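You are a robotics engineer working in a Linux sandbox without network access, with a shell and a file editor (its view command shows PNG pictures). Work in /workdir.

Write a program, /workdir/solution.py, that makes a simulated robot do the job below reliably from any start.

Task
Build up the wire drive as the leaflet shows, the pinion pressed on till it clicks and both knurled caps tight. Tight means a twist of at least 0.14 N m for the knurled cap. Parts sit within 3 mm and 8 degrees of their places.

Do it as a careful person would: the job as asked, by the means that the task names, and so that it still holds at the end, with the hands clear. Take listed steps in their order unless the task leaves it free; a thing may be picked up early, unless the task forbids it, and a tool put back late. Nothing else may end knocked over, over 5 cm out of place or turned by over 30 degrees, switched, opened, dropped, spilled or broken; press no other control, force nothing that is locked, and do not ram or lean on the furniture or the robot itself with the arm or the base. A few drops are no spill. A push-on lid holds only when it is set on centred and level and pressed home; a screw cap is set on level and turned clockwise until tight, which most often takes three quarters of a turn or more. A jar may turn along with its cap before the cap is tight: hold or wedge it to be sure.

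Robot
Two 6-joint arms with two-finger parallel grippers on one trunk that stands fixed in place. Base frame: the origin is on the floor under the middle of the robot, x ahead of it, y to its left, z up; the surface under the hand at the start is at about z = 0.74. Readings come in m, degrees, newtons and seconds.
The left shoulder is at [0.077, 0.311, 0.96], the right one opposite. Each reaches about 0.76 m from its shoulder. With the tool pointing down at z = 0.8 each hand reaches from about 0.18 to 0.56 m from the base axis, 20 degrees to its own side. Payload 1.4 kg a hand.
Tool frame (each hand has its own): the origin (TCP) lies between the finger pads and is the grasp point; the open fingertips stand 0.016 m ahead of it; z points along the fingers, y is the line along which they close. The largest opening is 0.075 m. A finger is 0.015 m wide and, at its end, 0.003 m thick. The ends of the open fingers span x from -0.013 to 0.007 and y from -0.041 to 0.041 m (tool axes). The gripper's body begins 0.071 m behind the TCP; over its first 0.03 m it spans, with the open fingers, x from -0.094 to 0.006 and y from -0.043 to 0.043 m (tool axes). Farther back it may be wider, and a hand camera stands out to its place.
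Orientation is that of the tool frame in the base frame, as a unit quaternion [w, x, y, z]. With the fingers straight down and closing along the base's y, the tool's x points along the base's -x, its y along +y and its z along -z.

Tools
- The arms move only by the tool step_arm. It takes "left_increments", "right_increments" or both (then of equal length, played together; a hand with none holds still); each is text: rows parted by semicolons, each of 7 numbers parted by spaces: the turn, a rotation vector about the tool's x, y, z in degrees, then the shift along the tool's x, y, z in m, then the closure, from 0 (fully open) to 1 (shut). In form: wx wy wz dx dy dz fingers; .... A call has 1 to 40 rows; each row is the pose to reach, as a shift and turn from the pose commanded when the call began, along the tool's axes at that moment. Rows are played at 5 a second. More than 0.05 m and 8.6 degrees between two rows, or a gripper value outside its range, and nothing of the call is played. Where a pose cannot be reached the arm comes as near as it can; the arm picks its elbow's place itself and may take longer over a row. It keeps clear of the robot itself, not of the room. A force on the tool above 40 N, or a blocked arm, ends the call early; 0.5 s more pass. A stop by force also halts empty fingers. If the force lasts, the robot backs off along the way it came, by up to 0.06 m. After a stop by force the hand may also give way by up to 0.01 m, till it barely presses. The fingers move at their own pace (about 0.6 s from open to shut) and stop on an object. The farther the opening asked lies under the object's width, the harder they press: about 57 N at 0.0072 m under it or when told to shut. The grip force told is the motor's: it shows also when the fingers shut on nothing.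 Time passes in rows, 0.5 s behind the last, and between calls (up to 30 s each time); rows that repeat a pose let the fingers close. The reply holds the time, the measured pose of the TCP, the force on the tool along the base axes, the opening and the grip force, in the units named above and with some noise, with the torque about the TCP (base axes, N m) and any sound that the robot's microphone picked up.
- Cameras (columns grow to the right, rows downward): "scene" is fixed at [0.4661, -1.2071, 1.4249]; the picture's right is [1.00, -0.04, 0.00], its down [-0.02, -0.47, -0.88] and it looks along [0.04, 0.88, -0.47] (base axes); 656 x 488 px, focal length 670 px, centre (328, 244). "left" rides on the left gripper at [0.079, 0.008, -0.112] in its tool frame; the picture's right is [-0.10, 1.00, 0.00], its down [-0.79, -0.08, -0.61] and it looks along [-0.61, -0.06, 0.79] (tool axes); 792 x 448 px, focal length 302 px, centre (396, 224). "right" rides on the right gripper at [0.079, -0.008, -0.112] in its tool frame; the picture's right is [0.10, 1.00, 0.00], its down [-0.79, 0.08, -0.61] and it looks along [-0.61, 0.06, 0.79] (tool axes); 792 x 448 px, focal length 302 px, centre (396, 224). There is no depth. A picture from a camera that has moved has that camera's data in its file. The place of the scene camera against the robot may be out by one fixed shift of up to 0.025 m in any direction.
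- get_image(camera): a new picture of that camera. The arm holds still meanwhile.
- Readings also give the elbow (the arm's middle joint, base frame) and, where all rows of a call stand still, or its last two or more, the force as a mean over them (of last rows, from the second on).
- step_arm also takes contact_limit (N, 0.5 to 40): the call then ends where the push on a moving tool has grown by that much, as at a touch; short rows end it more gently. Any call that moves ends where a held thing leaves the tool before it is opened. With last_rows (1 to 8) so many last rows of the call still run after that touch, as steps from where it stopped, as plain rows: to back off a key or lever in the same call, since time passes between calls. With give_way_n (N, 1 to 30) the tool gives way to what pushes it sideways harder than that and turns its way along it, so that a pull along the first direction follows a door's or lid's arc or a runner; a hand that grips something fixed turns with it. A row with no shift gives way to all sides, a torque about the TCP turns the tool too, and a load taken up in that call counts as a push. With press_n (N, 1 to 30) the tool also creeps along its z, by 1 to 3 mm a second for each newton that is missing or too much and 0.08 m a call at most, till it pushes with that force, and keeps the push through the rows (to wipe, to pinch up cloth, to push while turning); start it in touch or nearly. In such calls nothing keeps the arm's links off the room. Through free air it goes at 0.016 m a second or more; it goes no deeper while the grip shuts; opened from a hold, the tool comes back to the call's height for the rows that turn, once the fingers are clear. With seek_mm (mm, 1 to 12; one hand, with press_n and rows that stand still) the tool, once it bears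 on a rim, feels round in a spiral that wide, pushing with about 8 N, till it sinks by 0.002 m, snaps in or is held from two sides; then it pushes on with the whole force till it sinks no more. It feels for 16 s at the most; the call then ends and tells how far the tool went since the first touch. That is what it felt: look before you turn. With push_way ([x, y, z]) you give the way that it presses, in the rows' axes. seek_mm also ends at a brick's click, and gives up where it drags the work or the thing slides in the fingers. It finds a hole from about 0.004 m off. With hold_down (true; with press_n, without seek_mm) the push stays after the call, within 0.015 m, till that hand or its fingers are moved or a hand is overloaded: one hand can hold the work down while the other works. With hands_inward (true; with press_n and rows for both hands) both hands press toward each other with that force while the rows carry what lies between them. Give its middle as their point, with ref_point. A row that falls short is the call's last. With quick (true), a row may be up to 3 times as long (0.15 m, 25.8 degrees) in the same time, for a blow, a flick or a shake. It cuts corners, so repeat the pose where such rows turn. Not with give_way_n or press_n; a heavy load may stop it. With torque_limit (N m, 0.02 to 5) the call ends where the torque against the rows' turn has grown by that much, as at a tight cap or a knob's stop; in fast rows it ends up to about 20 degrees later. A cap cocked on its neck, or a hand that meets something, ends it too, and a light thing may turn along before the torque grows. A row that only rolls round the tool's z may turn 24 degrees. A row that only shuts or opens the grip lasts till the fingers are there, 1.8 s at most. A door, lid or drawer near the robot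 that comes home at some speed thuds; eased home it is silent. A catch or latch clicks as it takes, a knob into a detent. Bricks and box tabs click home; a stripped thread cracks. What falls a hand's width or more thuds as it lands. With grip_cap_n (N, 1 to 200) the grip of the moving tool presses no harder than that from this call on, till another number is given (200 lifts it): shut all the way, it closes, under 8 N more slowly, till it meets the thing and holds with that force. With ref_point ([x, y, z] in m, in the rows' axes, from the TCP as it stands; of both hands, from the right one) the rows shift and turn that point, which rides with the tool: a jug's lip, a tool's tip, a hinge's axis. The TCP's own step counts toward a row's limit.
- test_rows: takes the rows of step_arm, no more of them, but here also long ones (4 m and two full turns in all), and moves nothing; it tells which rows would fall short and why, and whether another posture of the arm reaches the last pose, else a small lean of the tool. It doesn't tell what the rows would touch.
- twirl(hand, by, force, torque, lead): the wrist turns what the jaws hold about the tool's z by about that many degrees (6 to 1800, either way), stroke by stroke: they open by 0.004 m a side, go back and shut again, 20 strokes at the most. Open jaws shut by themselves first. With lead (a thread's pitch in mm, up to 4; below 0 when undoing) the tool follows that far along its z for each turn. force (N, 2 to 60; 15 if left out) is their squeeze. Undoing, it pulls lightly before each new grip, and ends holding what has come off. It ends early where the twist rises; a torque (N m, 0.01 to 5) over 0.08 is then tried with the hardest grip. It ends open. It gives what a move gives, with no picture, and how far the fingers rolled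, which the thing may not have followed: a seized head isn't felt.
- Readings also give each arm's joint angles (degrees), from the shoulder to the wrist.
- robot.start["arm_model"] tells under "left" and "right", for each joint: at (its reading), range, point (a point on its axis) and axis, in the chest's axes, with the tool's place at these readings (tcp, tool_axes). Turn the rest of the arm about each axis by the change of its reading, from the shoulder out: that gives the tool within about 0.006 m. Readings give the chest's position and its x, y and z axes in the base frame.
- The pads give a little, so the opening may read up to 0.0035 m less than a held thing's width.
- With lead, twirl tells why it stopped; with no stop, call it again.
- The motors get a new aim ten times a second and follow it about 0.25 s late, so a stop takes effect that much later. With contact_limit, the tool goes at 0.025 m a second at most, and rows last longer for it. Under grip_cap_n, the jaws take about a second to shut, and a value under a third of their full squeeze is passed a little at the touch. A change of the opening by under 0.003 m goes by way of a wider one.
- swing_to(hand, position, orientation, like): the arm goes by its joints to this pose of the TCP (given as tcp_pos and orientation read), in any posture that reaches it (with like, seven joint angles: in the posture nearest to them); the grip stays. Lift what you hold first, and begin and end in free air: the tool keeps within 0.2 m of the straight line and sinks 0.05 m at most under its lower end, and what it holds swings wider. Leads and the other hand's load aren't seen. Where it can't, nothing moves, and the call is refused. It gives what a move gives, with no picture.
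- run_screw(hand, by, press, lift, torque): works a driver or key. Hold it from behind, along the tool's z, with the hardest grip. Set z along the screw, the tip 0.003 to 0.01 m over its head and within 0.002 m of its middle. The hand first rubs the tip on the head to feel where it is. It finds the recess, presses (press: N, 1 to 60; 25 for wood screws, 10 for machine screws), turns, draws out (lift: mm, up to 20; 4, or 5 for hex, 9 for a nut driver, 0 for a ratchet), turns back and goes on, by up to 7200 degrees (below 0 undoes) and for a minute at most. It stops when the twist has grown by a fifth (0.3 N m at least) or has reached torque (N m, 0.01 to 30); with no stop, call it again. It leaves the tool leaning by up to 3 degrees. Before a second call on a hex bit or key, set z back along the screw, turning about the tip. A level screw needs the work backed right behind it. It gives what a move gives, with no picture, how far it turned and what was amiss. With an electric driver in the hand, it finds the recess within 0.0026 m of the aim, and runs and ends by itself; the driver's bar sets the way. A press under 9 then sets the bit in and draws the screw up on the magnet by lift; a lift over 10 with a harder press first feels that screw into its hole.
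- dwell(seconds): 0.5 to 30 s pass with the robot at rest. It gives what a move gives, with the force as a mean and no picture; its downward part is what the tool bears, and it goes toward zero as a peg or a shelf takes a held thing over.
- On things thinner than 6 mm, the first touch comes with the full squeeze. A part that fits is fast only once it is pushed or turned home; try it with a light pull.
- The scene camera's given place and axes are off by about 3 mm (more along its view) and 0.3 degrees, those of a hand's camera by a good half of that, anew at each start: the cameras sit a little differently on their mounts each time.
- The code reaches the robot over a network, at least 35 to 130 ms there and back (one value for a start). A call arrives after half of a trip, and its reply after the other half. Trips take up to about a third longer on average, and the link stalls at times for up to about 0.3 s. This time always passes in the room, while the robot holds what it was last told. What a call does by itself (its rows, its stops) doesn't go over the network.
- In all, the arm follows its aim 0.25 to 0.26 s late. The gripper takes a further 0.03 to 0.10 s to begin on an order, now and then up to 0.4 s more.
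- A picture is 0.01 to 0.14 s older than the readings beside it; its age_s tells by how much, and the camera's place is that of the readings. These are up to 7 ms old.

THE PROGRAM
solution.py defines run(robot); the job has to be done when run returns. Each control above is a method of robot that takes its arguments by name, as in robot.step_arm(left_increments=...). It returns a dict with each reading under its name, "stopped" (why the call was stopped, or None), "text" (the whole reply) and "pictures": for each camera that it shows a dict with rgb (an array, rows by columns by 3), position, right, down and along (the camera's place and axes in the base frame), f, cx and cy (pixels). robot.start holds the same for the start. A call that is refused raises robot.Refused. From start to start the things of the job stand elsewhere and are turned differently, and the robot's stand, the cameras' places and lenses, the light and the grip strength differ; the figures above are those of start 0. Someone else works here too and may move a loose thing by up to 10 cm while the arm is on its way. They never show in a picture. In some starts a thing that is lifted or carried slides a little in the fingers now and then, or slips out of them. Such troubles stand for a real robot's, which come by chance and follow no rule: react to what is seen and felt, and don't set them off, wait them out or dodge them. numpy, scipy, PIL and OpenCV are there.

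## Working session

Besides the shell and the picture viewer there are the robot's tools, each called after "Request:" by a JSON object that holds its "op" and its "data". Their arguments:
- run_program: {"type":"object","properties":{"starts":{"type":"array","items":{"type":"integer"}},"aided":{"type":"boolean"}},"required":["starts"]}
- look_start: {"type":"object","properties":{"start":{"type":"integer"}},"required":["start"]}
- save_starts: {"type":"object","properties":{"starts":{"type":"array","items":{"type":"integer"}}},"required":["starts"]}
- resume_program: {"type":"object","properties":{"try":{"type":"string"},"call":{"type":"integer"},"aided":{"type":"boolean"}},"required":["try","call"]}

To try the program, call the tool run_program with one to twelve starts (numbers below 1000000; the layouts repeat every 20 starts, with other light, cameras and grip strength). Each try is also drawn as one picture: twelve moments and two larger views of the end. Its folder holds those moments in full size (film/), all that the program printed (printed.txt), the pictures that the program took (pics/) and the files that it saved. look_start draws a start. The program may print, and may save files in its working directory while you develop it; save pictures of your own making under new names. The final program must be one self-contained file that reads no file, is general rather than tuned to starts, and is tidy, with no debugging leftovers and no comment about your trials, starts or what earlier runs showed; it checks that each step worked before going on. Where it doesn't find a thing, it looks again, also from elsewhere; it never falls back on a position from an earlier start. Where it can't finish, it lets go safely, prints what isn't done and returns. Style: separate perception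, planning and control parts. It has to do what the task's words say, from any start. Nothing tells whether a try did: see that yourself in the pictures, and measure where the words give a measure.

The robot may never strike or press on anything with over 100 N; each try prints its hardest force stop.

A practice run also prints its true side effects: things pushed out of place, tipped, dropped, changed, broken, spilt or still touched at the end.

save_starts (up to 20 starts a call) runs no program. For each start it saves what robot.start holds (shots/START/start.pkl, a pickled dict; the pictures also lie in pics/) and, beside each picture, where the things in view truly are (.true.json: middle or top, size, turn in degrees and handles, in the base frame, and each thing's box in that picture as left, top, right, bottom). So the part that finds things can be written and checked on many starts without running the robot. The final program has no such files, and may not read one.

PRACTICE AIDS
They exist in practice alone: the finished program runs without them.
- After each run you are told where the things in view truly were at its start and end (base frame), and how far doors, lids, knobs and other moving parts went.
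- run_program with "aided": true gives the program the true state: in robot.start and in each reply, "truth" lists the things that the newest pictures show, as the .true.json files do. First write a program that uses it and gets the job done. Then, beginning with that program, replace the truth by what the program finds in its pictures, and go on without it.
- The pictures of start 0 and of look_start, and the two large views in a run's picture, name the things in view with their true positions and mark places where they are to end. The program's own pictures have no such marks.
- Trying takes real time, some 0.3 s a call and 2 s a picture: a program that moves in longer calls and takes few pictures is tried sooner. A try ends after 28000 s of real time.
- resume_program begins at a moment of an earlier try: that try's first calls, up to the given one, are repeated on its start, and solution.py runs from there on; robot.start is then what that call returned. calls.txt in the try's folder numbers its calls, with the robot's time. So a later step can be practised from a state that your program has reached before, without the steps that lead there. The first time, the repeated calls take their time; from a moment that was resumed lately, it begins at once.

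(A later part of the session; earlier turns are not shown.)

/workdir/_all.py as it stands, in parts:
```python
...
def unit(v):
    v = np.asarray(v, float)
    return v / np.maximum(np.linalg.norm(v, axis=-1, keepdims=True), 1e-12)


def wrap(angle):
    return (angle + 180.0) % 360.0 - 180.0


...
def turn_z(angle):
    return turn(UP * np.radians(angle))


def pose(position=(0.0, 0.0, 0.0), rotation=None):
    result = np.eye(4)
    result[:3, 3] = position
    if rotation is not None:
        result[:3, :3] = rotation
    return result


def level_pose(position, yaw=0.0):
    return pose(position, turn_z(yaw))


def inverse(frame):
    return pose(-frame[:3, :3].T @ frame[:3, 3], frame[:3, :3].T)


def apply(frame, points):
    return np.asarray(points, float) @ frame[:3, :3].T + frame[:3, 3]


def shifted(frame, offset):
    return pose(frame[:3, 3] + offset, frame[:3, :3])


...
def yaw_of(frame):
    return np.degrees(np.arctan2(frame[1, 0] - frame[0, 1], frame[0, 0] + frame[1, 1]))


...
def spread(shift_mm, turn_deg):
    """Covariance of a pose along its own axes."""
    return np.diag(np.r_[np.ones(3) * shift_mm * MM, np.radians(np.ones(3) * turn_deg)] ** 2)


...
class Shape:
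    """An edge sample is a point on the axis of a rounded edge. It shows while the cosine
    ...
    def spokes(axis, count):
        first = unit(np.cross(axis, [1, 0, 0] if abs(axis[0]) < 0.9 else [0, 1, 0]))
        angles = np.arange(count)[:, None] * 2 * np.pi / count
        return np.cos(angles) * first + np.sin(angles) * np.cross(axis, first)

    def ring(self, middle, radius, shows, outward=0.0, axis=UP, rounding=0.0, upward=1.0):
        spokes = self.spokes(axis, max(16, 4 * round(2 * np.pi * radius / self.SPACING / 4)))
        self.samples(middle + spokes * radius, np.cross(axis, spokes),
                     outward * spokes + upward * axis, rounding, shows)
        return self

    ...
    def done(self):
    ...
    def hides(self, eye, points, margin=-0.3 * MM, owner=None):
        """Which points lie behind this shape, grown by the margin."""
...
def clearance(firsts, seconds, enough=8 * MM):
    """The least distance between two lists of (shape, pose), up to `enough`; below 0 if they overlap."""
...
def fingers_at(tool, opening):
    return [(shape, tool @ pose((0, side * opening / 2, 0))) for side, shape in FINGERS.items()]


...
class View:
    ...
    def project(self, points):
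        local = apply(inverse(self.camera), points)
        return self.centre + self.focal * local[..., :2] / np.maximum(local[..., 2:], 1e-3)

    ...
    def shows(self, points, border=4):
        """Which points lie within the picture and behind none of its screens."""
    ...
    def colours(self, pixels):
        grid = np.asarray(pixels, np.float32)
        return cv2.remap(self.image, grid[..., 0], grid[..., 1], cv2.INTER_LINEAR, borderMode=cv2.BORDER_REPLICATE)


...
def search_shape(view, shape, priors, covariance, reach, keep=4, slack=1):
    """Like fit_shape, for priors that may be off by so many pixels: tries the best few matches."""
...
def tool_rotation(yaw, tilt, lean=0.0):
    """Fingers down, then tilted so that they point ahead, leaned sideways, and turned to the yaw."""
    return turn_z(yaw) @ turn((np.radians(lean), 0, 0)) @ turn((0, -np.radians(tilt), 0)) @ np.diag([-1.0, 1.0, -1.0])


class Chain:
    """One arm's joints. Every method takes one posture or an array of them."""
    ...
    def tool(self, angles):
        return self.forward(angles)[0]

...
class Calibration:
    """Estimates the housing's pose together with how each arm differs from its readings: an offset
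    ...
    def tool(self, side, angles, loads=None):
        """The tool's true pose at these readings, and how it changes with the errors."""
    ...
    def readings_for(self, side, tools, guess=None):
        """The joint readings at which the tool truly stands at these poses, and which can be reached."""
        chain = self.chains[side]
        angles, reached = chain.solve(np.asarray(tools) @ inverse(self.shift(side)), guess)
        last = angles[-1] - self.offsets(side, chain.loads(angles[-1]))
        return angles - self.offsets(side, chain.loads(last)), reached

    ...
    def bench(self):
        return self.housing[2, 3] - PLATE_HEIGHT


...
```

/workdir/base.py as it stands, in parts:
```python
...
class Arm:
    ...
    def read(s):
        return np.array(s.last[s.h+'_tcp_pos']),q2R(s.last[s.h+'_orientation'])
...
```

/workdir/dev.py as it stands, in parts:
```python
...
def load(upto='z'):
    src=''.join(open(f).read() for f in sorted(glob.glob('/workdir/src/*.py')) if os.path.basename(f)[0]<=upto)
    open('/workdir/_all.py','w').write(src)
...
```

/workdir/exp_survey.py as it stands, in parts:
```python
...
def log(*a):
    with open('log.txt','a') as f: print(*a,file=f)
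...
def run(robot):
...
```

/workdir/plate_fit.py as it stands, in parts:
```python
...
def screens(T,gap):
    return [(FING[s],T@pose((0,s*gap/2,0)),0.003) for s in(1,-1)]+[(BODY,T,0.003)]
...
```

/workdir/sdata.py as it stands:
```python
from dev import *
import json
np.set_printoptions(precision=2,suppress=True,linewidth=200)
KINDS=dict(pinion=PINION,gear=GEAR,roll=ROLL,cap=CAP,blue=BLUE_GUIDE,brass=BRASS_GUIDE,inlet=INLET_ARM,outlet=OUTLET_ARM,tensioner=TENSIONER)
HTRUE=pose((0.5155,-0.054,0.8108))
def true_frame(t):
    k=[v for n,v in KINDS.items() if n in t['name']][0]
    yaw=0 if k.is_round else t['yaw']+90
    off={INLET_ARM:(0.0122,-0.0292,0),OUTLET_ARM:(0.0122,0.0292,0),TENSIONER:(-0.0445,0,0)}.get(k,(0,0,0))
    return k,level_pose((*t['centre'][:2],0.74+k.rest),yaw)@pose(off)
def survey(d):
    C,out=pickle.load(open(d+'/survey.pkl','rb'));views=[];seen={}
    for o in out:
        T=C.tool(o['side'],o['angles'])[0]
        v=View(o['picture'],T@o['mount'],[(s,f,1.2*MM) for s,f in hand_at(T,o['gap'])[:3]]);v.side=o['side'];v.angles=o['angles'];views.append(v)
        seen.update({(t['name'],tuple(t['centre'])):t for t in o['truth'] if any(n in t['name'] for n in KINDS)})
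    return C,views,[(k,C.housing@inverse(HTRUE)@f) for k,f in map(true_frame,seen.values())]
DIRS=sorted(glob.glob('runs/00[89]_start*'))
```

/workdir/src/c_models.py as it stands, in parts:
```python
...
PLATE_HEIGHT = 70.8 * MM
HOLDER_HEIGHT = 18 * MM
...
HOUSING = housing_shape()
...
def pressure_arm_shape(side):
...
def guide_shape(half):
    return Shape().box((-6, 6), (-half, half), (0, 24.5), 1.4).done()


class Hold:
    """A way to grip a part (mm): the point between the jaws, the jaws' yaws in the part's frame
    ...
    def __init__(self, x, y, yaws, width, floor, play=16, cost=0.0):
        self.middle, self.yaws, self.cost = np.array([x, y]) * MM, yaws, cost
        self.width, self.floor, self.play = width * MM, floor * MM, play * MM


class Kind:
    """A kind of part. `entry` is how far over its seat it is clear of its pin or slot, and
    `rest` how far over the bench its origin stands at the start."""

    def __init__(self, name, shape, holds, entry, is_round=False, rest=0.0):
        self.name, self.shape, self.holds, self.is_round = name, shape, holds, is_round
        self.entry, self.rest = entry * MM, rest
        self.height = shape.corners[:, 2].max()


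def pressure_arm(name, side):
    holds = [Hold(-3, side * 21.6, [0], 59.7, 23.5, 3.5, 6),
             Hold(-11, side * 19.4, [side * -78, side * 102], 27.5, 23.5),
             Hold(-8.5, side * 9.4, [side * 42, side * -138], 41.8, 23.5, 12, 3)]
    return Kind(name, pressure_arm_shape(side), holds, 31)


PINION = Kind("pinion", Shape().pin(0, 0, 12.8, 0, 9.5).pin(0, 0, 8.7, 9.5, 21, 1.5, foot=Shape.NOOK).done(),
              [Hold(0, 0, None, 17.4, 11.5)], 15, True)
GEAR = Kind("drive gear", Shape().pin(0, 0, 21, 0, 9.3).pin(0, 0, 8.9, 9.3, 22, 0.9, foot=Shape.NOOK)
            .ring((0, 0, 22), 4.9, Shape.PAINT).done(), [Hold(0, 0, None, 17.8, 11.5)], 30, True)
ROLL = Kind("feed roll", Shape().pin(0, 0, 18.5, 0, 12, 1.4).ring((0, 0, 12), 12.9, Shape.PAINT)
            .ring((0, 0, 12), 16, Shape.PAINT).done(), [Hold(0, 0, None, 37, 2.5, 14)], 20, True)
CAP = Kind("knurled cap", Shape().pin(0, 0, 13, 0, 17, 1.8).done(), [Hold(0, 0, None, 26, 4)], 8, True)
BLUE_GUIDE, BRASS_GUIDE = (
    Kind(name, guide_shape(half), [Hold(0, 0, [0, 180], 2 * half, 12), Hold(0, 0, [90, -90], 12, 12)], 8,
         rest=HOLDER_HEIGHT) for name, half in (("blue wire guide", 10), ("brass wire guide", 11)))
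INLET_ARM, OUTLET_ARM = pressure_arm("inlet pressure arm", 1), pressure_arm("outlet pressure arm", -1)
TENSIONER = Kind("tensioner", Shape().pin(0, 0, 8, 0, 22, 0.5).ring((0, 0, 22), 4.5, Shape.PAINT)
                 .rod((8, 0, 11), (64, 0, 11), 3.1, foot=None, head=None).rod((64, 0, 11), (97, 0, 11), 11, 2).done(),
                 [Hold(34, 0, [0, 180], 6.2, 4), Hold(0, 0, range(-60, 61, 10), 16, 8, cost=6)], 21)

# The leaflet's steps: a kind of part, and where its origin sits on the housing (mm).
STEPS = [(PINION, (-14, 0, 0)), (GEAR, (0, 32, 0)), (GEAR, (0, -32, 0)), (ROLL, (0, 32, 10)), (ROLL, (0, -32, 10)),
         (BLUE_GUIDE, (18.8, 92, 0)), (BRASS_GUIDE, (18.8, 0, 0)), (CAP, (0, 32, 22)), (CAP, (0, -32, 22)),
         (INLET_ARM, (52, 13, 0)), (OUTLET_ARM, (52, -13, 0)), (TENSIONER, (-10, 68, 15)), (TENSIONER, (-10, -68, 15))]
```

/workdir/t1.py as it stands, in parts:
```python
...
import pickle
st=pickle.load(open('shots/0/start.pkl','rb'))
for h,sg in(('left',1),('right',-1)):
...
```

View /workdir/v/a.png

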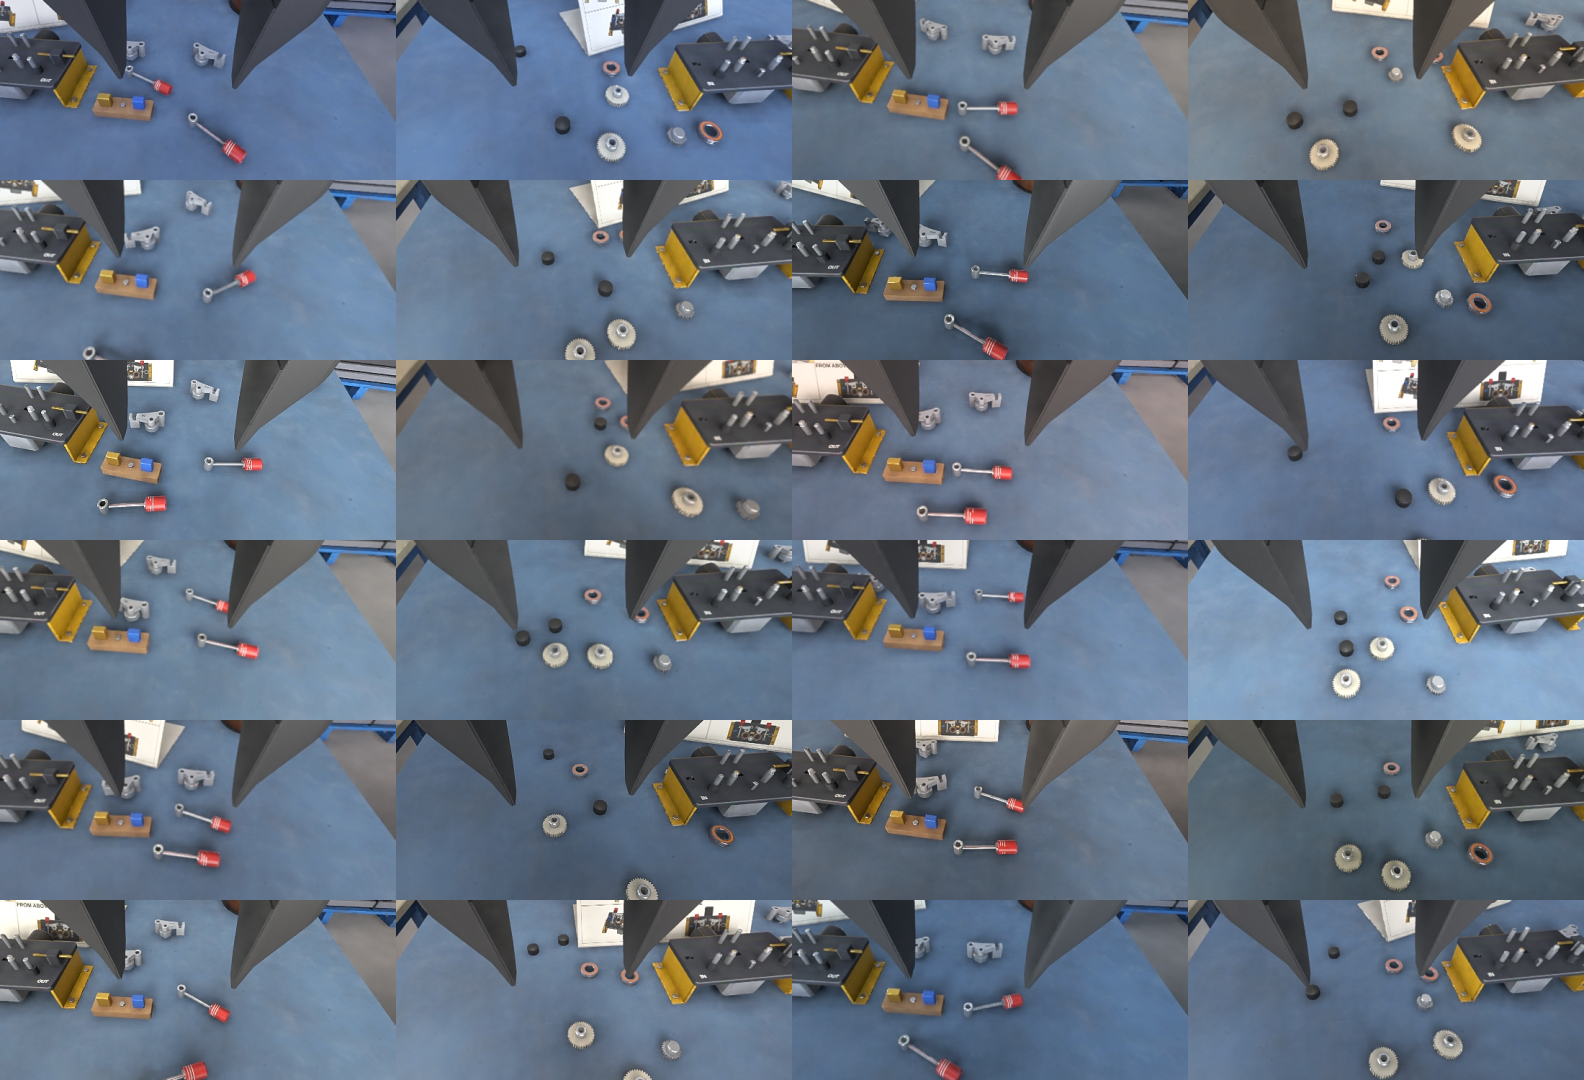

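```bash
cd /workdir; sed -i 's/HTRUE=pose((0.5155,-0.054,0.8108))/HTRUE=pose((0.52,-0.05,0.8108))/' sdata.py
```

```text
(no output)
```

```bash
cd /workdir; python - <<'E'
s=open('src/c_models.py').read()
s=s.replace('''    def __init__(self, name, shape, holds, entry, is_round=False, rest=0.0):
        self.name, self.shape, self.holds, self.is_round = name, shape, holds, is_round
        self.entry, self.rest = entry * MM, rest
        self.height = shape.corners[:, 2].max()
''','''    def __init__(self, name, shape, spots, holds, entry, is_round=False, rest=0.0):
        self.name, self.shape, self.holds, self.is_round = name, shape, holds, is_round
        self.spots = {stuff: np.array(points) * MM for stuff, points in spots.items()}
        self.entry, self.rest = entry * MM, rest
        self.height = shape.corners[:, 2].max()


def circle(radius, z, count=8):
    return [(x, y, z) for x, y, _ in Shape.spokes(UP, count) * radius]
''')
s=s.replace('''    """A kind of part. `entry` is how far over its seat it is clear of its pin or slot, and
    `rest` how far over the bench its origin stands at the start."""''','''    """A kind of part. `spots` tells what shows at some points on and around it, `entry` how far
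    over its seat it is clear of its pin or slot, and `rest` how far over the bench it stands."""''')
s=s[:s.index('def pressure_arm(name')]+'''def pressure_arm(name, side):
    steel = [(0, 7, 33), (-6, 12, 33), (-4, 20, 33), (-12, 26, 33), (-4, 30, 33), (-10, 35, 33), (-6, 46, 33),
             (-6, 63, 33), (-27, 19, 21), (-24, 27, 21), (-24, 11, 21), (0, -6, 33)]
    around = [(15, 0), (0, -15), (-16, -8), (-40, 19), (-34, 36), (-20, 50), (-6, 74), (8, 56), (9, 35), (12, 18)]
    spots = {"steel": [(x, side * y, z) for x, y, z in steel], "bench": [(x, side * y, 0) for x, y in around]}
    holds = [Hold(-3, side * 21.6, [0], 59.7, 23.5, 3.5, 6),
             Hold(-11, side * 19.4, [side * -78, side * 102], 27.5, 23.5),
             Hold(-8.5, side * 9.4, [side * 42, side * -138], 41.8, 23.5, 12, 3)]
    return Kind(name, pressure_arm_shape(side), spots, holds, 31)


def guide(name, half, stuff):
    spots = {stuff: [(x, y, z) for x in (-3, 3) for y in (-7, 0, 7) for z in (8, 22)],
             "wood": [(x, y, 0) for x, y in ((-12, 0), (12, 0), (0, -17), (0, 17))]}
    holds = [Hold(0, 0, [0, 180], 2 * half, 12), Hold(0, 0, [90, -90], 12, 12)]
    return Kind(name, guide_shape(half), spots, holds, 8, rest=HOLDER_HEIGHT)


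PINION = Kind("pinion", Shape().pin(0, 0, 12.8, 0, 9.5).pin(0, 0, 8.7, 9.5, 21, 1.5, foot=Shape.NOOK).done(),
              {"steel": circle(4, 21, 4) + circle(10, 9.5), "bench": circle(19, 0)},
              [Hold(0, 0, None, 17.4, 11.5)], 15, True)
GEAR = Kind("drive gear", Shape().pin(0, 0, 21, 0, 9.3).pin(0, 0, 8.9, 9.3, 22, 0.9, foot=Shape.NOOK)
            .ring((0, 0, 22), 4.9, Shape.PAINT).done(), {"cream": circle(16, 9.3, 12), "bench": circle(27, 0)},
            [Hold(0, 0, None, 17.8, 11.5)], 30, True)
ROLL = Kind("feed roll", Shape().pin(0, 0, 18.5, 0, 12, 1.4).ring((0, 0, 12), 12.9, Shape.PAINT)
            .ring((0, 0, 12), 16, Shape.PAINT).done(), {"orange": circle(14.5, 12, 12), "bench": circle(25, 0)},
            [Hold(0, 0, None, 37, 2.5, 14)], 20, True)
CAP = Kind("knurled cap", Shape().pin(0, 0, 13, 0, 17, 1.8).done(),
           {"black": circle(9, 15, 6) + circle(9, 4, 6), "bench": circle(19, 0)}, [Hold(0, 0, None, 26, 4)], 8, True)
BLUE_GUIDE, BRASS_GUIDE = guide("blue wire guide", 10, "blue"), guide("brass wire guide", 11, "brass")
INLET_ARM, OUTLET_ARM = pressure_arm("inlet pressure arm", 1), pressure_arm("outlet pressure arm", -1)
TENSIONER = Kind("tensioner", Shape().pin(0, 0, 8, 0, 22, 0.5).ring((0, 0, 22), 4.5, Shape.PAINT)
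                 .rod((8, 0, 11), (64, 0, 11), 3.1, foot=None, head=None).rod((64, 0, 11), (97, 0, 11), 11, 2).done(),
                 {"red": [(x, y, 13) for x in (84, 92) for y in (-5, 5)],
                  "steel": [(x, 0, 11) for x in (-4, 4, 16, 28, 40, 52)],
                  "bench": [(x, y, 0) for x, y in ((-15, 0), (20, -11), (20, 11), (45, -11), (45, 11), (105, 0))]},
                 [Hold(34, 0, [0, 180], 6.2, 4), Hold(0, 0, range(-60, 61, 10), 16, 8, cost=6)], 21)

'''+s[s.index("# The leaflet's steps"):]
open('src/c_models.py','w').write(s)
E
cat > t2.py <<'E'
from sdata import *
import collections
D=collections.defaultdict(list)
for d in DIRS:
    C,views,things=survey(d)
    for v in views:
        v.screens.append((HOUSING,C.housing,3*MM))
        g=np.array([(x,y,C.bench()) for x in np.arange(0.3,0.7,0.01) for y in np.arange(-0.45,0.4,0.01)]);g=g[v.shows(g)]
        ref=np.median(np.log(v.colours(v.project(g)[None])[0]+8),0)
        for k,f in things:
            if np.linalg.norm(v.camera[:3,3]-f[:3,3])>0.45 or not v.shows(apply(f,k.shape.corners)).all():continue
            ft=search_shape(v,k.shape,[f],spread((2,2,0.5),0.3),4,2,1)
            for st,p in k.spots.items():
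                p=apply(ft.frame,p)
                if st in('bench','wood'):
                    p=p[~k.shape.hides(apply(inverse(ft.frame),v.camera[:3,3]),apply(inverse(ft.frame),p),2*MM)]
                    if not len(p):continue
                c=np.log(v.colours(v.project(p)[None])[0]+8)-ref
                D[st,k.name[:6] if st=='steel' else ''].append(np.c_[c.mean(1),c[:,0]-c[:,1],c[:,1]-c[:,2]])
for k,x in D.items():
    x=np.vstack(x);print(k,len(x),*[np.percentile(x[:,i],[5,16,50,84,95]) for i in range(3)])
E
python t2.py
```

```text
('brass', '') 564 [-0.49 -0.28 -0.05  0.17  0.32] [0.27 0.34 0.38 0.43 0.47] [0.6  0.76 0.85 0.91 0.97]
('wood', '') 187 [-0.1  -0.06  0.01  0.07  0.12] [0.38 0.39 0.41 0.42 0.43] [0.4  0.42 0.44 0.47 0.48]
('blue', '') 360 [-0.33 -0.14  0.02  0.13  0.21] [-0.34 -0.31 -0.25 -0.19 -0.14] [-0.42 -0.41 -0.38 -0.34 -0.31]
('red', '') 128 [-0.35 -0.26 -0.04  0.31  0.41] [0.59 0.7  1.06 1.21 1.25] [0.14 0.16 0.19 0.21 0.23]
('steel', 'tensio') 192 [-0.1   0.09  0.35  0.51  0.56] [0.11 0.13 0.16 0.25 0.28] [0.11 0.12 0.14 0.16 0.18]
('bench', '') 1100 [-0.36 -0.26 -0.14 -0.06 -0.02] [-0.04 -0.02 -0.    0.02  0.04] [-0.04 -0.02 -0.01  0.01  0.03]
('steel', 'inlet ') 192 [-0.01  0.13  0.27  0.37  0.4 ] [0.1  0.11 0.13 0.16 0.17] [0.08 0.1  0.13 0.15 0.16]
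('steel', 'outlet') 96 [0.09 0.19 0.34 0.42 0.45] [0.14 0.15 0.16 0.16 0.17] [0.12 0.13 0.14 0.16 0.16]
('orange', '') 468 [-0.02  0.05  0.14  0.23  0.34] [0.33 0.46 0.57 0.65 0.71] [0.19 0.29 0.42 0.59 0.76]
('steel', 'pinion') 372 [-0.14  0.06  0.23  0.49  0.6 ] [0.09 0.12 0.16 0.18 0.18] [0.1  0.12 0.15 0.17 0.18]
('cream', '') 552 [0.23 0.32 0.44 0.51 0.55] [0.15 0.18 0.21 0.21 0.22] [0.19 0.22 0.26 0.27 0.27]
('black', '') 312 [-0.93 -0.8  -0.56 -0.44 -0.36] [0.14 0.16 0.18 0.2  0.2 ] [0.11 0.13 0.17 0.18 0.19]
```

```bash
cd /workdir; cat > src/e_find.py <<'E'
# ----------------------------------------------------------------------------
# Perception: finding the housing, and finding parts on the bench by their colours
# ----------------------------------------------------------------------------

WORK_AREA = np.array([(0.24, -0.60), (0.84, 0.54)])
NOMINAL_BENCH = 0.74

# Each stuff's brightness, red over green and green over blue, as logarithms
# against those of the bench, and how much they vary.
STUFFS = {
    "bench": ((-0.1, 0.0, 0.0), (0.35, 0.045, 0.045)),
    "steel": ((0.28, 0.15, 0.14), (0.28, 0.05, 0.045)),
    "cream": ((0.44, 0.20, 0.25), (0.22, 0.05, 0.05)),
    "black": ((-0.65, 0.17, 0.16), (0.28, 0.07, 0.07)),
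    "orange": ((0.14, 0.60, 0.48), (0.28, 0.17, 0.2)),
    "red": ((0.0, 1.0, 0.19), (0.4, 0.3, 0.09)),
    "brass": ((-0.05, 0.38, 0.85), (0.4, 0.1, 0.17)),
    "wood": ((0.0, 0.41, 0.44), (0.28, 0.055, 0.07)),
    "blue": ((0.0, -0.27, -0.38), (0.35, 0.12, 0.11)),
}
GROUNDS = ("bench", "wood")


def grid(area, step, height):
    xs, ys = (np.arange(low, high, step) for low, high in np.transpose(area))
    return np.c_[np.stack(np.meshgrid(xs, ys), axis=-1).reshape(-1, 2), np.full(len(xs) * len(ys), height)]


def find_housing(view):
    priors = [level_pose((x, y, NOMINAL_BENCH + PLATE_HEIGHT), yaw)
              for x in (0.44, 0.52, 0.60) for y in (-0.13, -0.04, 0.05) for yaw in (-14, 0, 14)]
    return search_shape(view, HOUSING, priors, spread((40, 40, 10), (3, 3, 10)), 45, 6, 3)


class Palette:
    """How likely each pixel of a view shows each stuff."""

    def __init__(self, view, bench):
        self.view, self.bench = view, bench
        logs = np.log(view.image + 8) @ np.float32([[1 / 3, 1, 0], [1 / 3, -1, 1], [1 / 3, 0, -1]])
        ground = grid(WORK_AREA, 0.01, bench)
        columns, rows = view.project(ground[view.shows(ground)]).astype(int).T
        samples = logs[rows, columns] if len(rows) > 30 else logs.reshape(-1, 3)
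        blueness = -samples[:, 1] - samples[:, 2]
        logs -= np.median(samples[blueness > np.percentile(blueness, 80) - 0.12], axis=0)
        likes = {stuff: np.exp(-0.5 * np.sum(((logs - np.float32(mean)) / np.float32(deviation)) ** 2, axis=2))
                 for stuff, (mean, deviation) in STUFFS.items()}
        total = sum(likes.values()) + 0.004
        self.shares = {stuff: like / total for stuff, like in likes.items()}

    def share(self, stuff, points):
        pixels = np.round(self.view.project(points)).astype(int)
        inside = np.all((pixels >= 0) & (pixels < self.shares[stuff].shape[::-1]), axis=-1)
        return self.shares[stuff][pixels[..., 1] * inside, pixels[..., 0] * inside] * inside

    def likeness(self, kind, origins, rotation):
        """How well the colours bear out a part of this kind at each origin, from 0 to 1."""
        score = np.ones(len(origins))
        for stuff, spots in kind.spots.items():
            points = origins[:, None] + spots @ rotation.T
            share = self.share(stuff, points)
            if stuff in GROUNDS:
                score *= 0.25 + 0.75 * np.maximum(share, self.share(stuff, points + UP * kind.height)).mean(1)
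            else:
                score *= 0.1 + 0.9 * share.mean(1)
        return score

    def guesses(self, kind, area, count):
        """The likeliest upright poses within an area, no two of them alike."""
        stuff, spots = next(iter(kind.spots.items()))
        anchors = grid(area, 2.5 * MM, self.bench + kind.rest + spots[0, 2])
        anchors = anchors[self.share(stuff, anchors) > 0.4]
        anchors = anchors[self.view.shows(anchors)]
        trials = []
        for yaw in [0] if kind.is_round else range(0, 360, 6):
            origins = anchors - turn_z(yaw) @ spots[0]
            scores = self.likeness(kind, origins, turn_z(yaw))
            trials += [(scores[i], level_pose(origins[i], yaw)) for i in np.argsort(-scores)[:300] if scores[i] > 0.3]
        chosen = []
        for _, frame in sorted(trials, key=lambda trial: -trial[0]):
            if len(chosen) < count and all(kind.apart(frame, other) > 20 * MM for other in chosen):
                chosen.append(frame)
        return chosen


class Sighting:
    """A part seen upright on the bench; the score joins its colours' and its edges'."""

    def __init__(self, palette, kind, fit):
        self.kind, self.frame = kind, fit.frame
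        self.colour = palette.likeness(kind, fit.frame[None, :3, 3], fit.frame[:3, :3])[0]
        self.score = self.colour * fit.score
        self.distance = np.linalg.norm(palette.view.camera[:3, 3] - fit.frame[:3, 3])


def sight_parts(palette, kind, area=WORK_AREA, count=5):
    doubt = spread((4, 4, 1), (0.5, 0.5, 5))
    return [Sighting(palette, kind, search_shape(palette.view, kind.shape, [guess], doubt, 4, 2))
            for guess in palette.guesses(kind, area, count)]


E
python - <<'E'
s=open('/workdir/src/c_models.py').read()
s=s.replace('''        self.height = shape.corners[:, 2].max()
''','''        self.height = shape.corners[:, 2].max()

    def apart(self, first, second):
        return np.linalg.norm(apply(first, self.shape.middle) - apply(second, self.shape.middle))
''')
open('/workdir/src/c_models.py','w').write(s)
E
cat > t2.py <<'E'
from sdata import *
import collections
T=collections.defaultdict(list);F=collections.defaultdict(list);t0=time.time();n=0
for d in DIRS:
    C,views,things=survey(d);best=[0]*len(things)
    for vi,v in enumerate(views):
        if vi%5==4:continue
        v.screens.append((HOUSING,C.housing,3*MM));P=Palette(v,C.bench());n+=1
        for k in KINDS.values():
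            for s in sight_parts(P,k):
                if s.distance>0.5:continue
                m=[i for i,(kk,f) in enumerate(things) if kk is k and k.apart(f,s.frame)<0.02 and (k.is_round or abs(wrap(yaw_of(f)-yaw_of(s.frame)))<15 or k.rest)]
                if m:best[m[0]]=max(best[m[0]],s.score)
                else:
                    o=min(things,key=lambda t:np.linalg.norm(apply(t[1],t[0].shape.middle)-apply(s.frame,k.shape.middle)))
                    F[k.name].append((round(s.score,2),d[14:],vi,o[0].name[:6] if np.linalg.norm(apply(o[1],o[0].shape.middle)-apply(s.frame,k.shape.middle))<0.04 else tuple(np.round(s.frame[:2,3],2).tolist())))
    for b,(k,f) in zip(best,things):T[k.name].append((round(b,2),d[14:]))
print((time.time()-t0)/n)
for k in T:print(k,' '.join('%.2f(%s)'%x for x in sorted(T[k])[:5]),'med',np.median([x[0] for x in T[k]]),'| false',*[('%.2f'%x[0],*x[1:]) for x in sorted(F[k],key=lambda x:-x[0])[:3]])
E
python t2.py
```

```text
Still running in the background as job /tmp/bash_jobs.1000/e458e910679f (pid 2564).
```

```bash
cd /workdir; kill -- -$(cat /tmp/bash_jobs.1000/e458e910679f/pid); python - <<'E'
s=open('/workdir/src/e_find.py').read()
a=s.index("        trials = []\n");b=s.index("class Sighting")
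s=s[:a]+'''        trials = []
        for yaw in [0] if kind.is_round else range(0, 360, 6):
            origins = anchors - turn_z(yaw) @ spots[0]
            middles = origins + turn_z(yaw) @ kind.shape.middle
            trials.append(np.c_[self.likeness(kind, origins, turn_z(yaw)), np.full(len(origins), yaw), origins, middles])
        trials, chosen = np.vstack(trials), []
        while len(chosen) < count and np.any(trials[:, 0] > 0.3):
            best = trials[trials[:, 0].argmax()]
            chosen.append(level_pose(best[2:5], best[1]))
            trials = trials[np.linalg.norm(trials[:, 5:] - best[5:], axis=1) > 20 * MM]
        return chosen


'''+s[b:]
s=s.replace('''        anchors = anchors[self.view.shows(anchors)]
''','''        anchors = anchors[self.view.shows(anchors) & (np.linalg.norm(anchors - self.view.camera[:3, 3], axis=1) < 0.52)]
''')
s=s.replace('''        score = np.ones(len(origins))
        for stuff, spots in kind.spots.items():
            points = origins[:, None] + spots @ rotation.T
            share = self.share(stuff, points)
            if stuff in GROUNDS:
                score *= 0.25 + 0.75 * np.maximum(share, self.share(stuff, points + UP * kind.height)).mean(1)
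            else:
                score *= 0.1 + 0.9 * share.mean(1)
        return score
''','''        score = np.ones(len(origins))
        for stuff, spots in kind.spots.items():
            hopeful = score > 0.3
            points = origins[hopeful, None] + spots @ rotation.T
            share = self.share(stuff, points)
            if stuff in GROUNDS:
                share = 0.17 + 0.83 * np.maximum(share, self.share(stuff, points + UP * kind.height))
            score[hopeful] *= 0.1 + 0.9 * share.mean(1)
        return score
''')
open('/workdir/src/e_find.py','w').write(s)
E
export OMP_NUM_THREADS=1 OPENBLAS_NUM_THREADS=1; cat > t3.py <<'E'
from sdata import *
import cProfile,pstats
C,views,things=survey(DIRS[0]);v=views[1];v.screens.append((HOUSING,C.housing,3*MM))
def f():
    P=Palette(v,C.bench())
    for k in KINDS.values():
        t=time.time();r=sight_parts(P,k);print(k.name,round(time.time()-t,2),[round(s.score,2) for s in r])
cProfile.run('f()','/tmp/p');pstats.Stats('/tmp/p').sort_stats('tottime').print_stats(5)
E
timeout 100 python t3.py | cut -c1-150 | grep -v '^$'
```

```text
pinion 0.37 [np.float64(0.36), np.float64(0.34), np.float64(0.23), np.float64(0.37), np.float64(0.25)]
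drive gear 0.04 []
feed roll 0.08 [np.float64(0.15)]
knurled cap 0.14 [np.float64(0.06), np.float64(0.15)]
blue wire guide 0.19 [np.float64(0.52)]
brass wire guide 0.67 [np.float64(0.31), np.float64(0.09), np.float64(0.08), np.float64(0.08), np.float64(0.23)]
inlet pressure arm 0.69 [np.float64(0.34), np.float64(0.42), np.float64(0.27), np.float64(0.23), np.float64(0.17)]
outlet pressure arm 0.84 [np.float64(0.72), np.float64(0.27), np.float64(0.26), np.float64(0.23), np.float64(0.22)]
tensioner 0.43 [np.float64(0.59), np.float64(0.36), np.float64(0.09), np.float64(0.19)]
Mon Dec 21 18:28:00 2026    /tmp/p
         433150 function calls in 3.673 seconds
   Ordered by: internal time
   List reduced from 223 to 5 due to restriction <5>
   ncalls  tottime  percall  cumtime  percall filename:lineno(function)
    16467    0.444    0.000    0.444    0.000 {method 'reduce' of 'numpy.ufunc' objects}
     5758    0.325    0.000    0.329    0.000 /workdir/_all.py:54(apply)
      900    0.296    0.000    0.526    0.001 /workdir/_all.py:241(hides)
     2208    0.238    0.000    0.580    0.000 /workdir/_all.py:466(project)
     1069    0.232    0.000    0.900    0.001 /workdir/_all.py:665(share)
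```

```bash
cd /workdir; export OMP_NUM_THREADS=1 OPENBLAS_NUM_THREADS=1; cp t2.py find_test.py; (python find_test.py > find_test.out 2>&1 &) ; sleep 3
cat > src/g_plan.py <<'E'
# ----------------------------------------------------------------------------
# Planning: grips that suit both ends of a part's way, and paths around things.
# Obstacles are lists of (shape, pose).
# ----------------------------------------------------------------------------

FINGERTIP = 15.5 * MM
FINGERTIP_FRONT = 5.3 * MM
TILTS = (8, 14, 20, 25, 30, 35, 40, 44)


class Grip:
    """A hold with the hand's yaw and tilt, and the tool's pose in the part's frame."""

    def __init__(self, hold, yaw, tilt):
        self.hold, self.yaw, self.tilt = hold, yaw, tilt
        rotation = tool_rotation(yaw, tilt)
        anchor = np.array([min(tilt / 20, 2) * MM, 0, FINGERTIP])
        height = hold.floor + (FINGERTIP_FRONT - anchor[0]) * np.sin(np.radians(tilt))
        self.tool = pose(np.r_[hold.middle, height] - rotation @ anchor, rotation)
        self.opening = min(hold.width + hold.play, FULL_OPENING)


def backed_off(tool, distance):
    """The tool drawn back, half along the vertical and half along its fingers."""
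    return shifted(tool, distance * unit(UP - tool[:3, 2]))


class Planner:
    def __init__(self, calibration):
        self.calibration = calibration

    def postures(self, side, tools):
        """The postures for these tool poses, and the room each leaves: below 0 if out of reach."""
        angles, reached = self.calibration.readings_for(side, tools)
        return angles, np.where(reached, self.calibration.chains[side].room(angles), -99.0)

    def strain(self, side, tools, rise):
        """What it costs to work at each pose and to rise from it; infinite if out of reach."""
        tools = np.asarray(tools)
        angles, room = self.postures(side, tools)
        room = np.minimum(room, self.postures(side, tools + pose(UP * rise) - np.eye(4))[1])
        return np.where(room < 0, np.inf, 0.4 * np.maximum(15 - room, 0) + 0.05 * np.abs(np.degrees(angles[:, 5])))

    def crowding(self, tool, opening, obstacles):
        """What it costs to come so near to things; infinite if the hand would touch one."""
        body = [(PALM, tool), (WRIST, tool)]
        lowest = min(apply(tool, shape.corners)[:, 2].min() for shape, _ in body) - self.calibration.bench()
        free = min(lowest, clearance(body, obstacles)) - 3 * MM
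        if free > 0:
            free = min(free, *(clearance(fingers_at(backed_off(tool, back), opening), obstacles) for back in (0, 0.015)))
        return np.inf if free < 0.8 * MM else 3.0 * max(4.5 - free / MM, 0)

    def best_end(self, side, kind, frame, grips, rise, obstacles, limit=np.inf):
        """The best of these grips for a part at one pose, and its cost."""
        strains = self.strain(side, [frame @ grip.tool for grip in grips], rise)
        best, least = None, limit
        for index in np.argsort(strains):
            if strains[index] >= least:
                break
            cost = strains[index] + self.crowding(frame @ grips[index].tool, grips[index].opening, obstacles)
            if cost < least:
                best, least = grips[index], cost
        return best, least

    def transfer(self, kind, source, target, rise, obstacles, sides=("left", "right")):
        """The cheapest way for one hand to take a part from one pose to another, or None."""
        best, least = None, np.inf
        for tilt, side, hold in itertools.product(TILTS, sides, kind.holds):
            grips = [Grip(hold, yaw, tilt) for yaw in hold.yaws or range(-150, 151, 10)]
            cost = hold.cost + 0.25 * tilt + max(tilt - 35, 0)
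            for group in [grips] if hold.yaws is None else [[grip] for grip in grips]:
                if cost >= least or not np.isfinite(self.strain(side, [target @ g.tool for g in group], rise)).any():
                    continue
                taking, first = self.best_end(side, kind, source, group, 15 * MM, obstacles, least - cost)
                if taking:
                    setting, second = self.best_end(side, kind, target, group, rise, obstacles, least - cost - first)
                    if setting:
                        best, least = Transfer(side, taking, setting, target, cost + first + second), cost + first + second
        return best


class Transfer:
    def __init__(self, side, taking, setting, target, cost):
        self.side, self.taking, self.setting, self.target, self.cost = side, taking, setting, target, cost


E
cat > t3.py <<'E'
from sdata import *
L=pickle.load(open('layouts.pkl','rb'));st=pickle.load(open('shots/0/start.pkl','rb'))
C=Calibration({s:Chain(st,s) for s in('left','right')});C.housing=HTRUE;PL=Planner(C)
for s in map(int,sys.argv[1:]):
    things=[list(true_frame(t)) for t in L[s] if 'leaf' not in t['name']];fixed=[(HOUSING,HTRUE)]+[(HOLDER,f) for k,f in things if k.rest];out=[];t0=time.time()
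    for k,seat in STEPS:
        tg=HTRUE@pose(np.array(seat)*MM);res=[]
        for t in [t for t in things if t[0] is k]:
            obs=fixed+[(u[0].shape,u[1]) for u in things if u is not t]
            res.append((PL.transfer(k,t[1],tg,k.entry+6*MM,obs),t))
        if not res:continue
        p,t=min(res,key=lambda r:r[0].cost if r[0] else 1e9)
        out.append(k.name[:3]+':'+('%s%d/%d/%d h%d c%d'%(p.side[0],p.setting.tilt,p.taking.yaw,p.setting.yaw,k.holds.index(p.setting.hold),p.cost) if p else 'NONE'))
        things=[u for u in things if u is not t];fixed.append((k.shape,tg))
    print(s,round(time.time()-t0),' '.join(out),flush=True)
E
timeout 550 python t3.py 0 4 5 7 10 13 18 19; cat find_test.out
```

```text
0 45 pin:r20/50/30 h0 c5 dri:l25/-10/-40 h0 c7 dri:l35/-10/-40 h0 c8 fee:r30/30/50 h0 c8 fee:l35/-10/-50 h0 c9 blu:r35/0/0 h0 c14 bra:r30/90/90 h1 c21 knu:l25/0/-30 h0 c8 knu:l35/10/-30 h0 c13 inl:r35/0/0 h0 c16 out:r30/0/0 h0 c16 ten:r25/60/60 h1 c23 ten:r8/50/50 h1 c19
4 38 pin:r25/50/30 h0 c6 dri:l25/-10/-40 h0 c7 dri:l35/0/-40 h0 c8 fee:l30/-20/-60 h0 c9 fee:l35/-10/-50 h0 c9 blu:r35/0/0 h0 c14 bra:r30/90/90 h1 c21 knu:l25/0/-30 h0 c8 knu:l35/0/-30 h0 c13 inl:NONE out:r25/0/0 h0 c16 ten:r25/60/60 h1 c21 ten:r25/50/50 h1 c18
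5 42 pin:NONE dri:r25/60/30 h0 c6 dri:l35/0/-40 h0 c8 fee:l30/-10/-60 h0 c9 fee:l35/-10/-50 h0 c10 blu:r35/0/0 h0 c14 bra:r30/90/90 h1 c21 knu:l25/-10/-30 h0 c8 knu:l40/0/-50 h0 c19 inl:r35/0/0 h0 c16 out:r25/0/0 h0 c16 ten:r25/60/60 h1 c22 ten:r8/50/50 h1 c15
7 32 pin:r20/50/30 h0 c5 dri:r25/60/30 h0 c6 dri:l35/-10/-40 h0 c8 fee:l30/-10/-60 h0 c9 fee:l35/-20/-50 h0 c9 blu:r35/0/0 h0 c14 bra:r30/90/90 h1 c21 knu:l30/0/-30 h0 c10 knu:l35/0/-30 h0 c13 inl:r35/0/0 h0 c16 out:r44/0/0 h0 c28 ten:r25/60/60 h1 c21 ten:r8/50/50 h1 c16
10 41 pin:l25/-10/-40 h0 c6 dri:r20/50/30 h0 c6 dri:l35/0/-40 h0 c8 fee:l30/-10/-60 h0 c9 fee:NONE blu:r35/0/0 h0 c14 bra:r30/90/90 h1 c21 knu:l25/10/-30 h0 c8 knu:l35/0/-30 h0 c13 inl:NONE out:r35/0/0 h0 c21 ten:r25/60/60 h1 c21 ten:r8/50/50 h1 c16
13 40 pin:r20/40/30 h0 c5 dri:l25/-20/-40 h0 c7 dri:l35/-10/-40 h0 c8 fee:l30/-10/-60 h0 c9 fee:l35/-20/-50 h0 c9 blu:r35/0/0 h0 c14 bra:r30/90/90 h1 c21 knu:l25/0/-30 h0 c8 knu:l35/-10/-30 h0 c13 inl:r35/0/0 h0 c16 out:NONE ten:r35/-20/-20 h1 c21 ten:r8/50/50 h1 c16
18 35 pin:r14/40/30 h0 c3 dri:r20/50/30 h0 c5 dri:l35/-10/-40 h0 c8 fee:l30/-20/-60 h0 c9 fee:l35/-10/-50 h0 c9 blu:r35/0/0 h0 c14 bra:r30/90/90 h1 c21 knu:l25/-10/-30 h0 c8 knu:l35/0/-30 h0 c13 inl:r35/0/0 h0 c16 out:NONE ten:r25/60/60 h1 c21 ten:r8/50/50 h1 c15
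19 30 pin:NONE dri:r25/60/30 h0 c6 dri:r30/50/50 h0 c8 fee:l30/-10/-60 h0 c9 fee:l35/0/-50 h0 c10 blu:r35/0/0 h0 c14 bra:r30/90/90 h1 c21 knu:l25/10/-30 h0 c8 knu:l35/-10/-30 h0 c13 inl:r35/0/0 h0 c16 out:r35/0/0 h0 c23 ten:r25/60/60 h1 c22 ten:r14/40/40 h1 c16
2.9281063452363014
brass wire guide 0.38(13) 0.39(19) 0.39(9) 0.40(6) 0.41(15) med 0.415 | false ('0.28', '0', 5, (0.54, 0.06)) ('0.27', '4', 0, (0.55, -0.15)) ('0.26', '9', 1, (0.58, -0.15))
blue wire guide 0.56(13) 0.56(4) 0.56(6) 0.57(0) 0.57(2) med 0.575 | false ('0.08', '2', 1, 'blue w')
drive gear 0.53(19) 0.57(6) 0.59(18) 0.59(4) 0.59(9) med 0.625 | false ('0.19', '10', 8, (0.72, -0.08)) ('0.18', '18', 7, (0.7, 0.08)) ('0.18', '7', 2, (0.66, -0.16))
feed roll 0.24(13) 0.24(18) 0.28(15) 0.30(6) 0.33(10) med 0.545 | false ('0.17', '4', 1, (0.64, -0.44)) ('0.16', '19', 1, (0.48, -0.43)) ('0.15', '0', 1, 'tensio')
inlet pressure arm 0.59(4) 0.66(5) 0.70(13) 0.70(15) 0.70(19) med 0.715 | false ('0.52', '19', 2, 'outlet') ('0.52', '7', 2, 'outlet') ('0.52', '9', 1, 'outlet')
tensioner 0.22(9) 0.24(13) 0.26(18) 0.26(4) 0.27(7) med 0.505 | false ('0.18', '15', 1, (0.58, -0.53)) ('0.12', '0', 0, (0.47, -0.39)) ('0.10', '19', 0, (0.49, -0.35))
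outlet pressure arm 0.00(9) 0.71(0) 0.71(4) 0.72(15) 0.73(13) med 0.735 | false ('0.55', '18', 1, 'inlet ') ('0.51', '2', 0, 'inlet ') ('0.47', '18', 1, 'inlet ')
pinion 0.00(19) 0.23(5) 0.44(15) 0.44(6) 0.45(13) med 0.455 | false ('0.42', '19', 0, 'inlet ') ('0.41', '13', 0, 'inlet ') ('0.40', '10', 2, (0.72, -0.2))
knurled cap 0.81(19) 0.82(9) 0.88(15) 0.91(6) 0.92(6) med 0.95 | false ('0.32', '7', 0, 'pinion') ('0.30', '19', 8, 'pinion') ('0.29', '4', 7, 'feed r')
```

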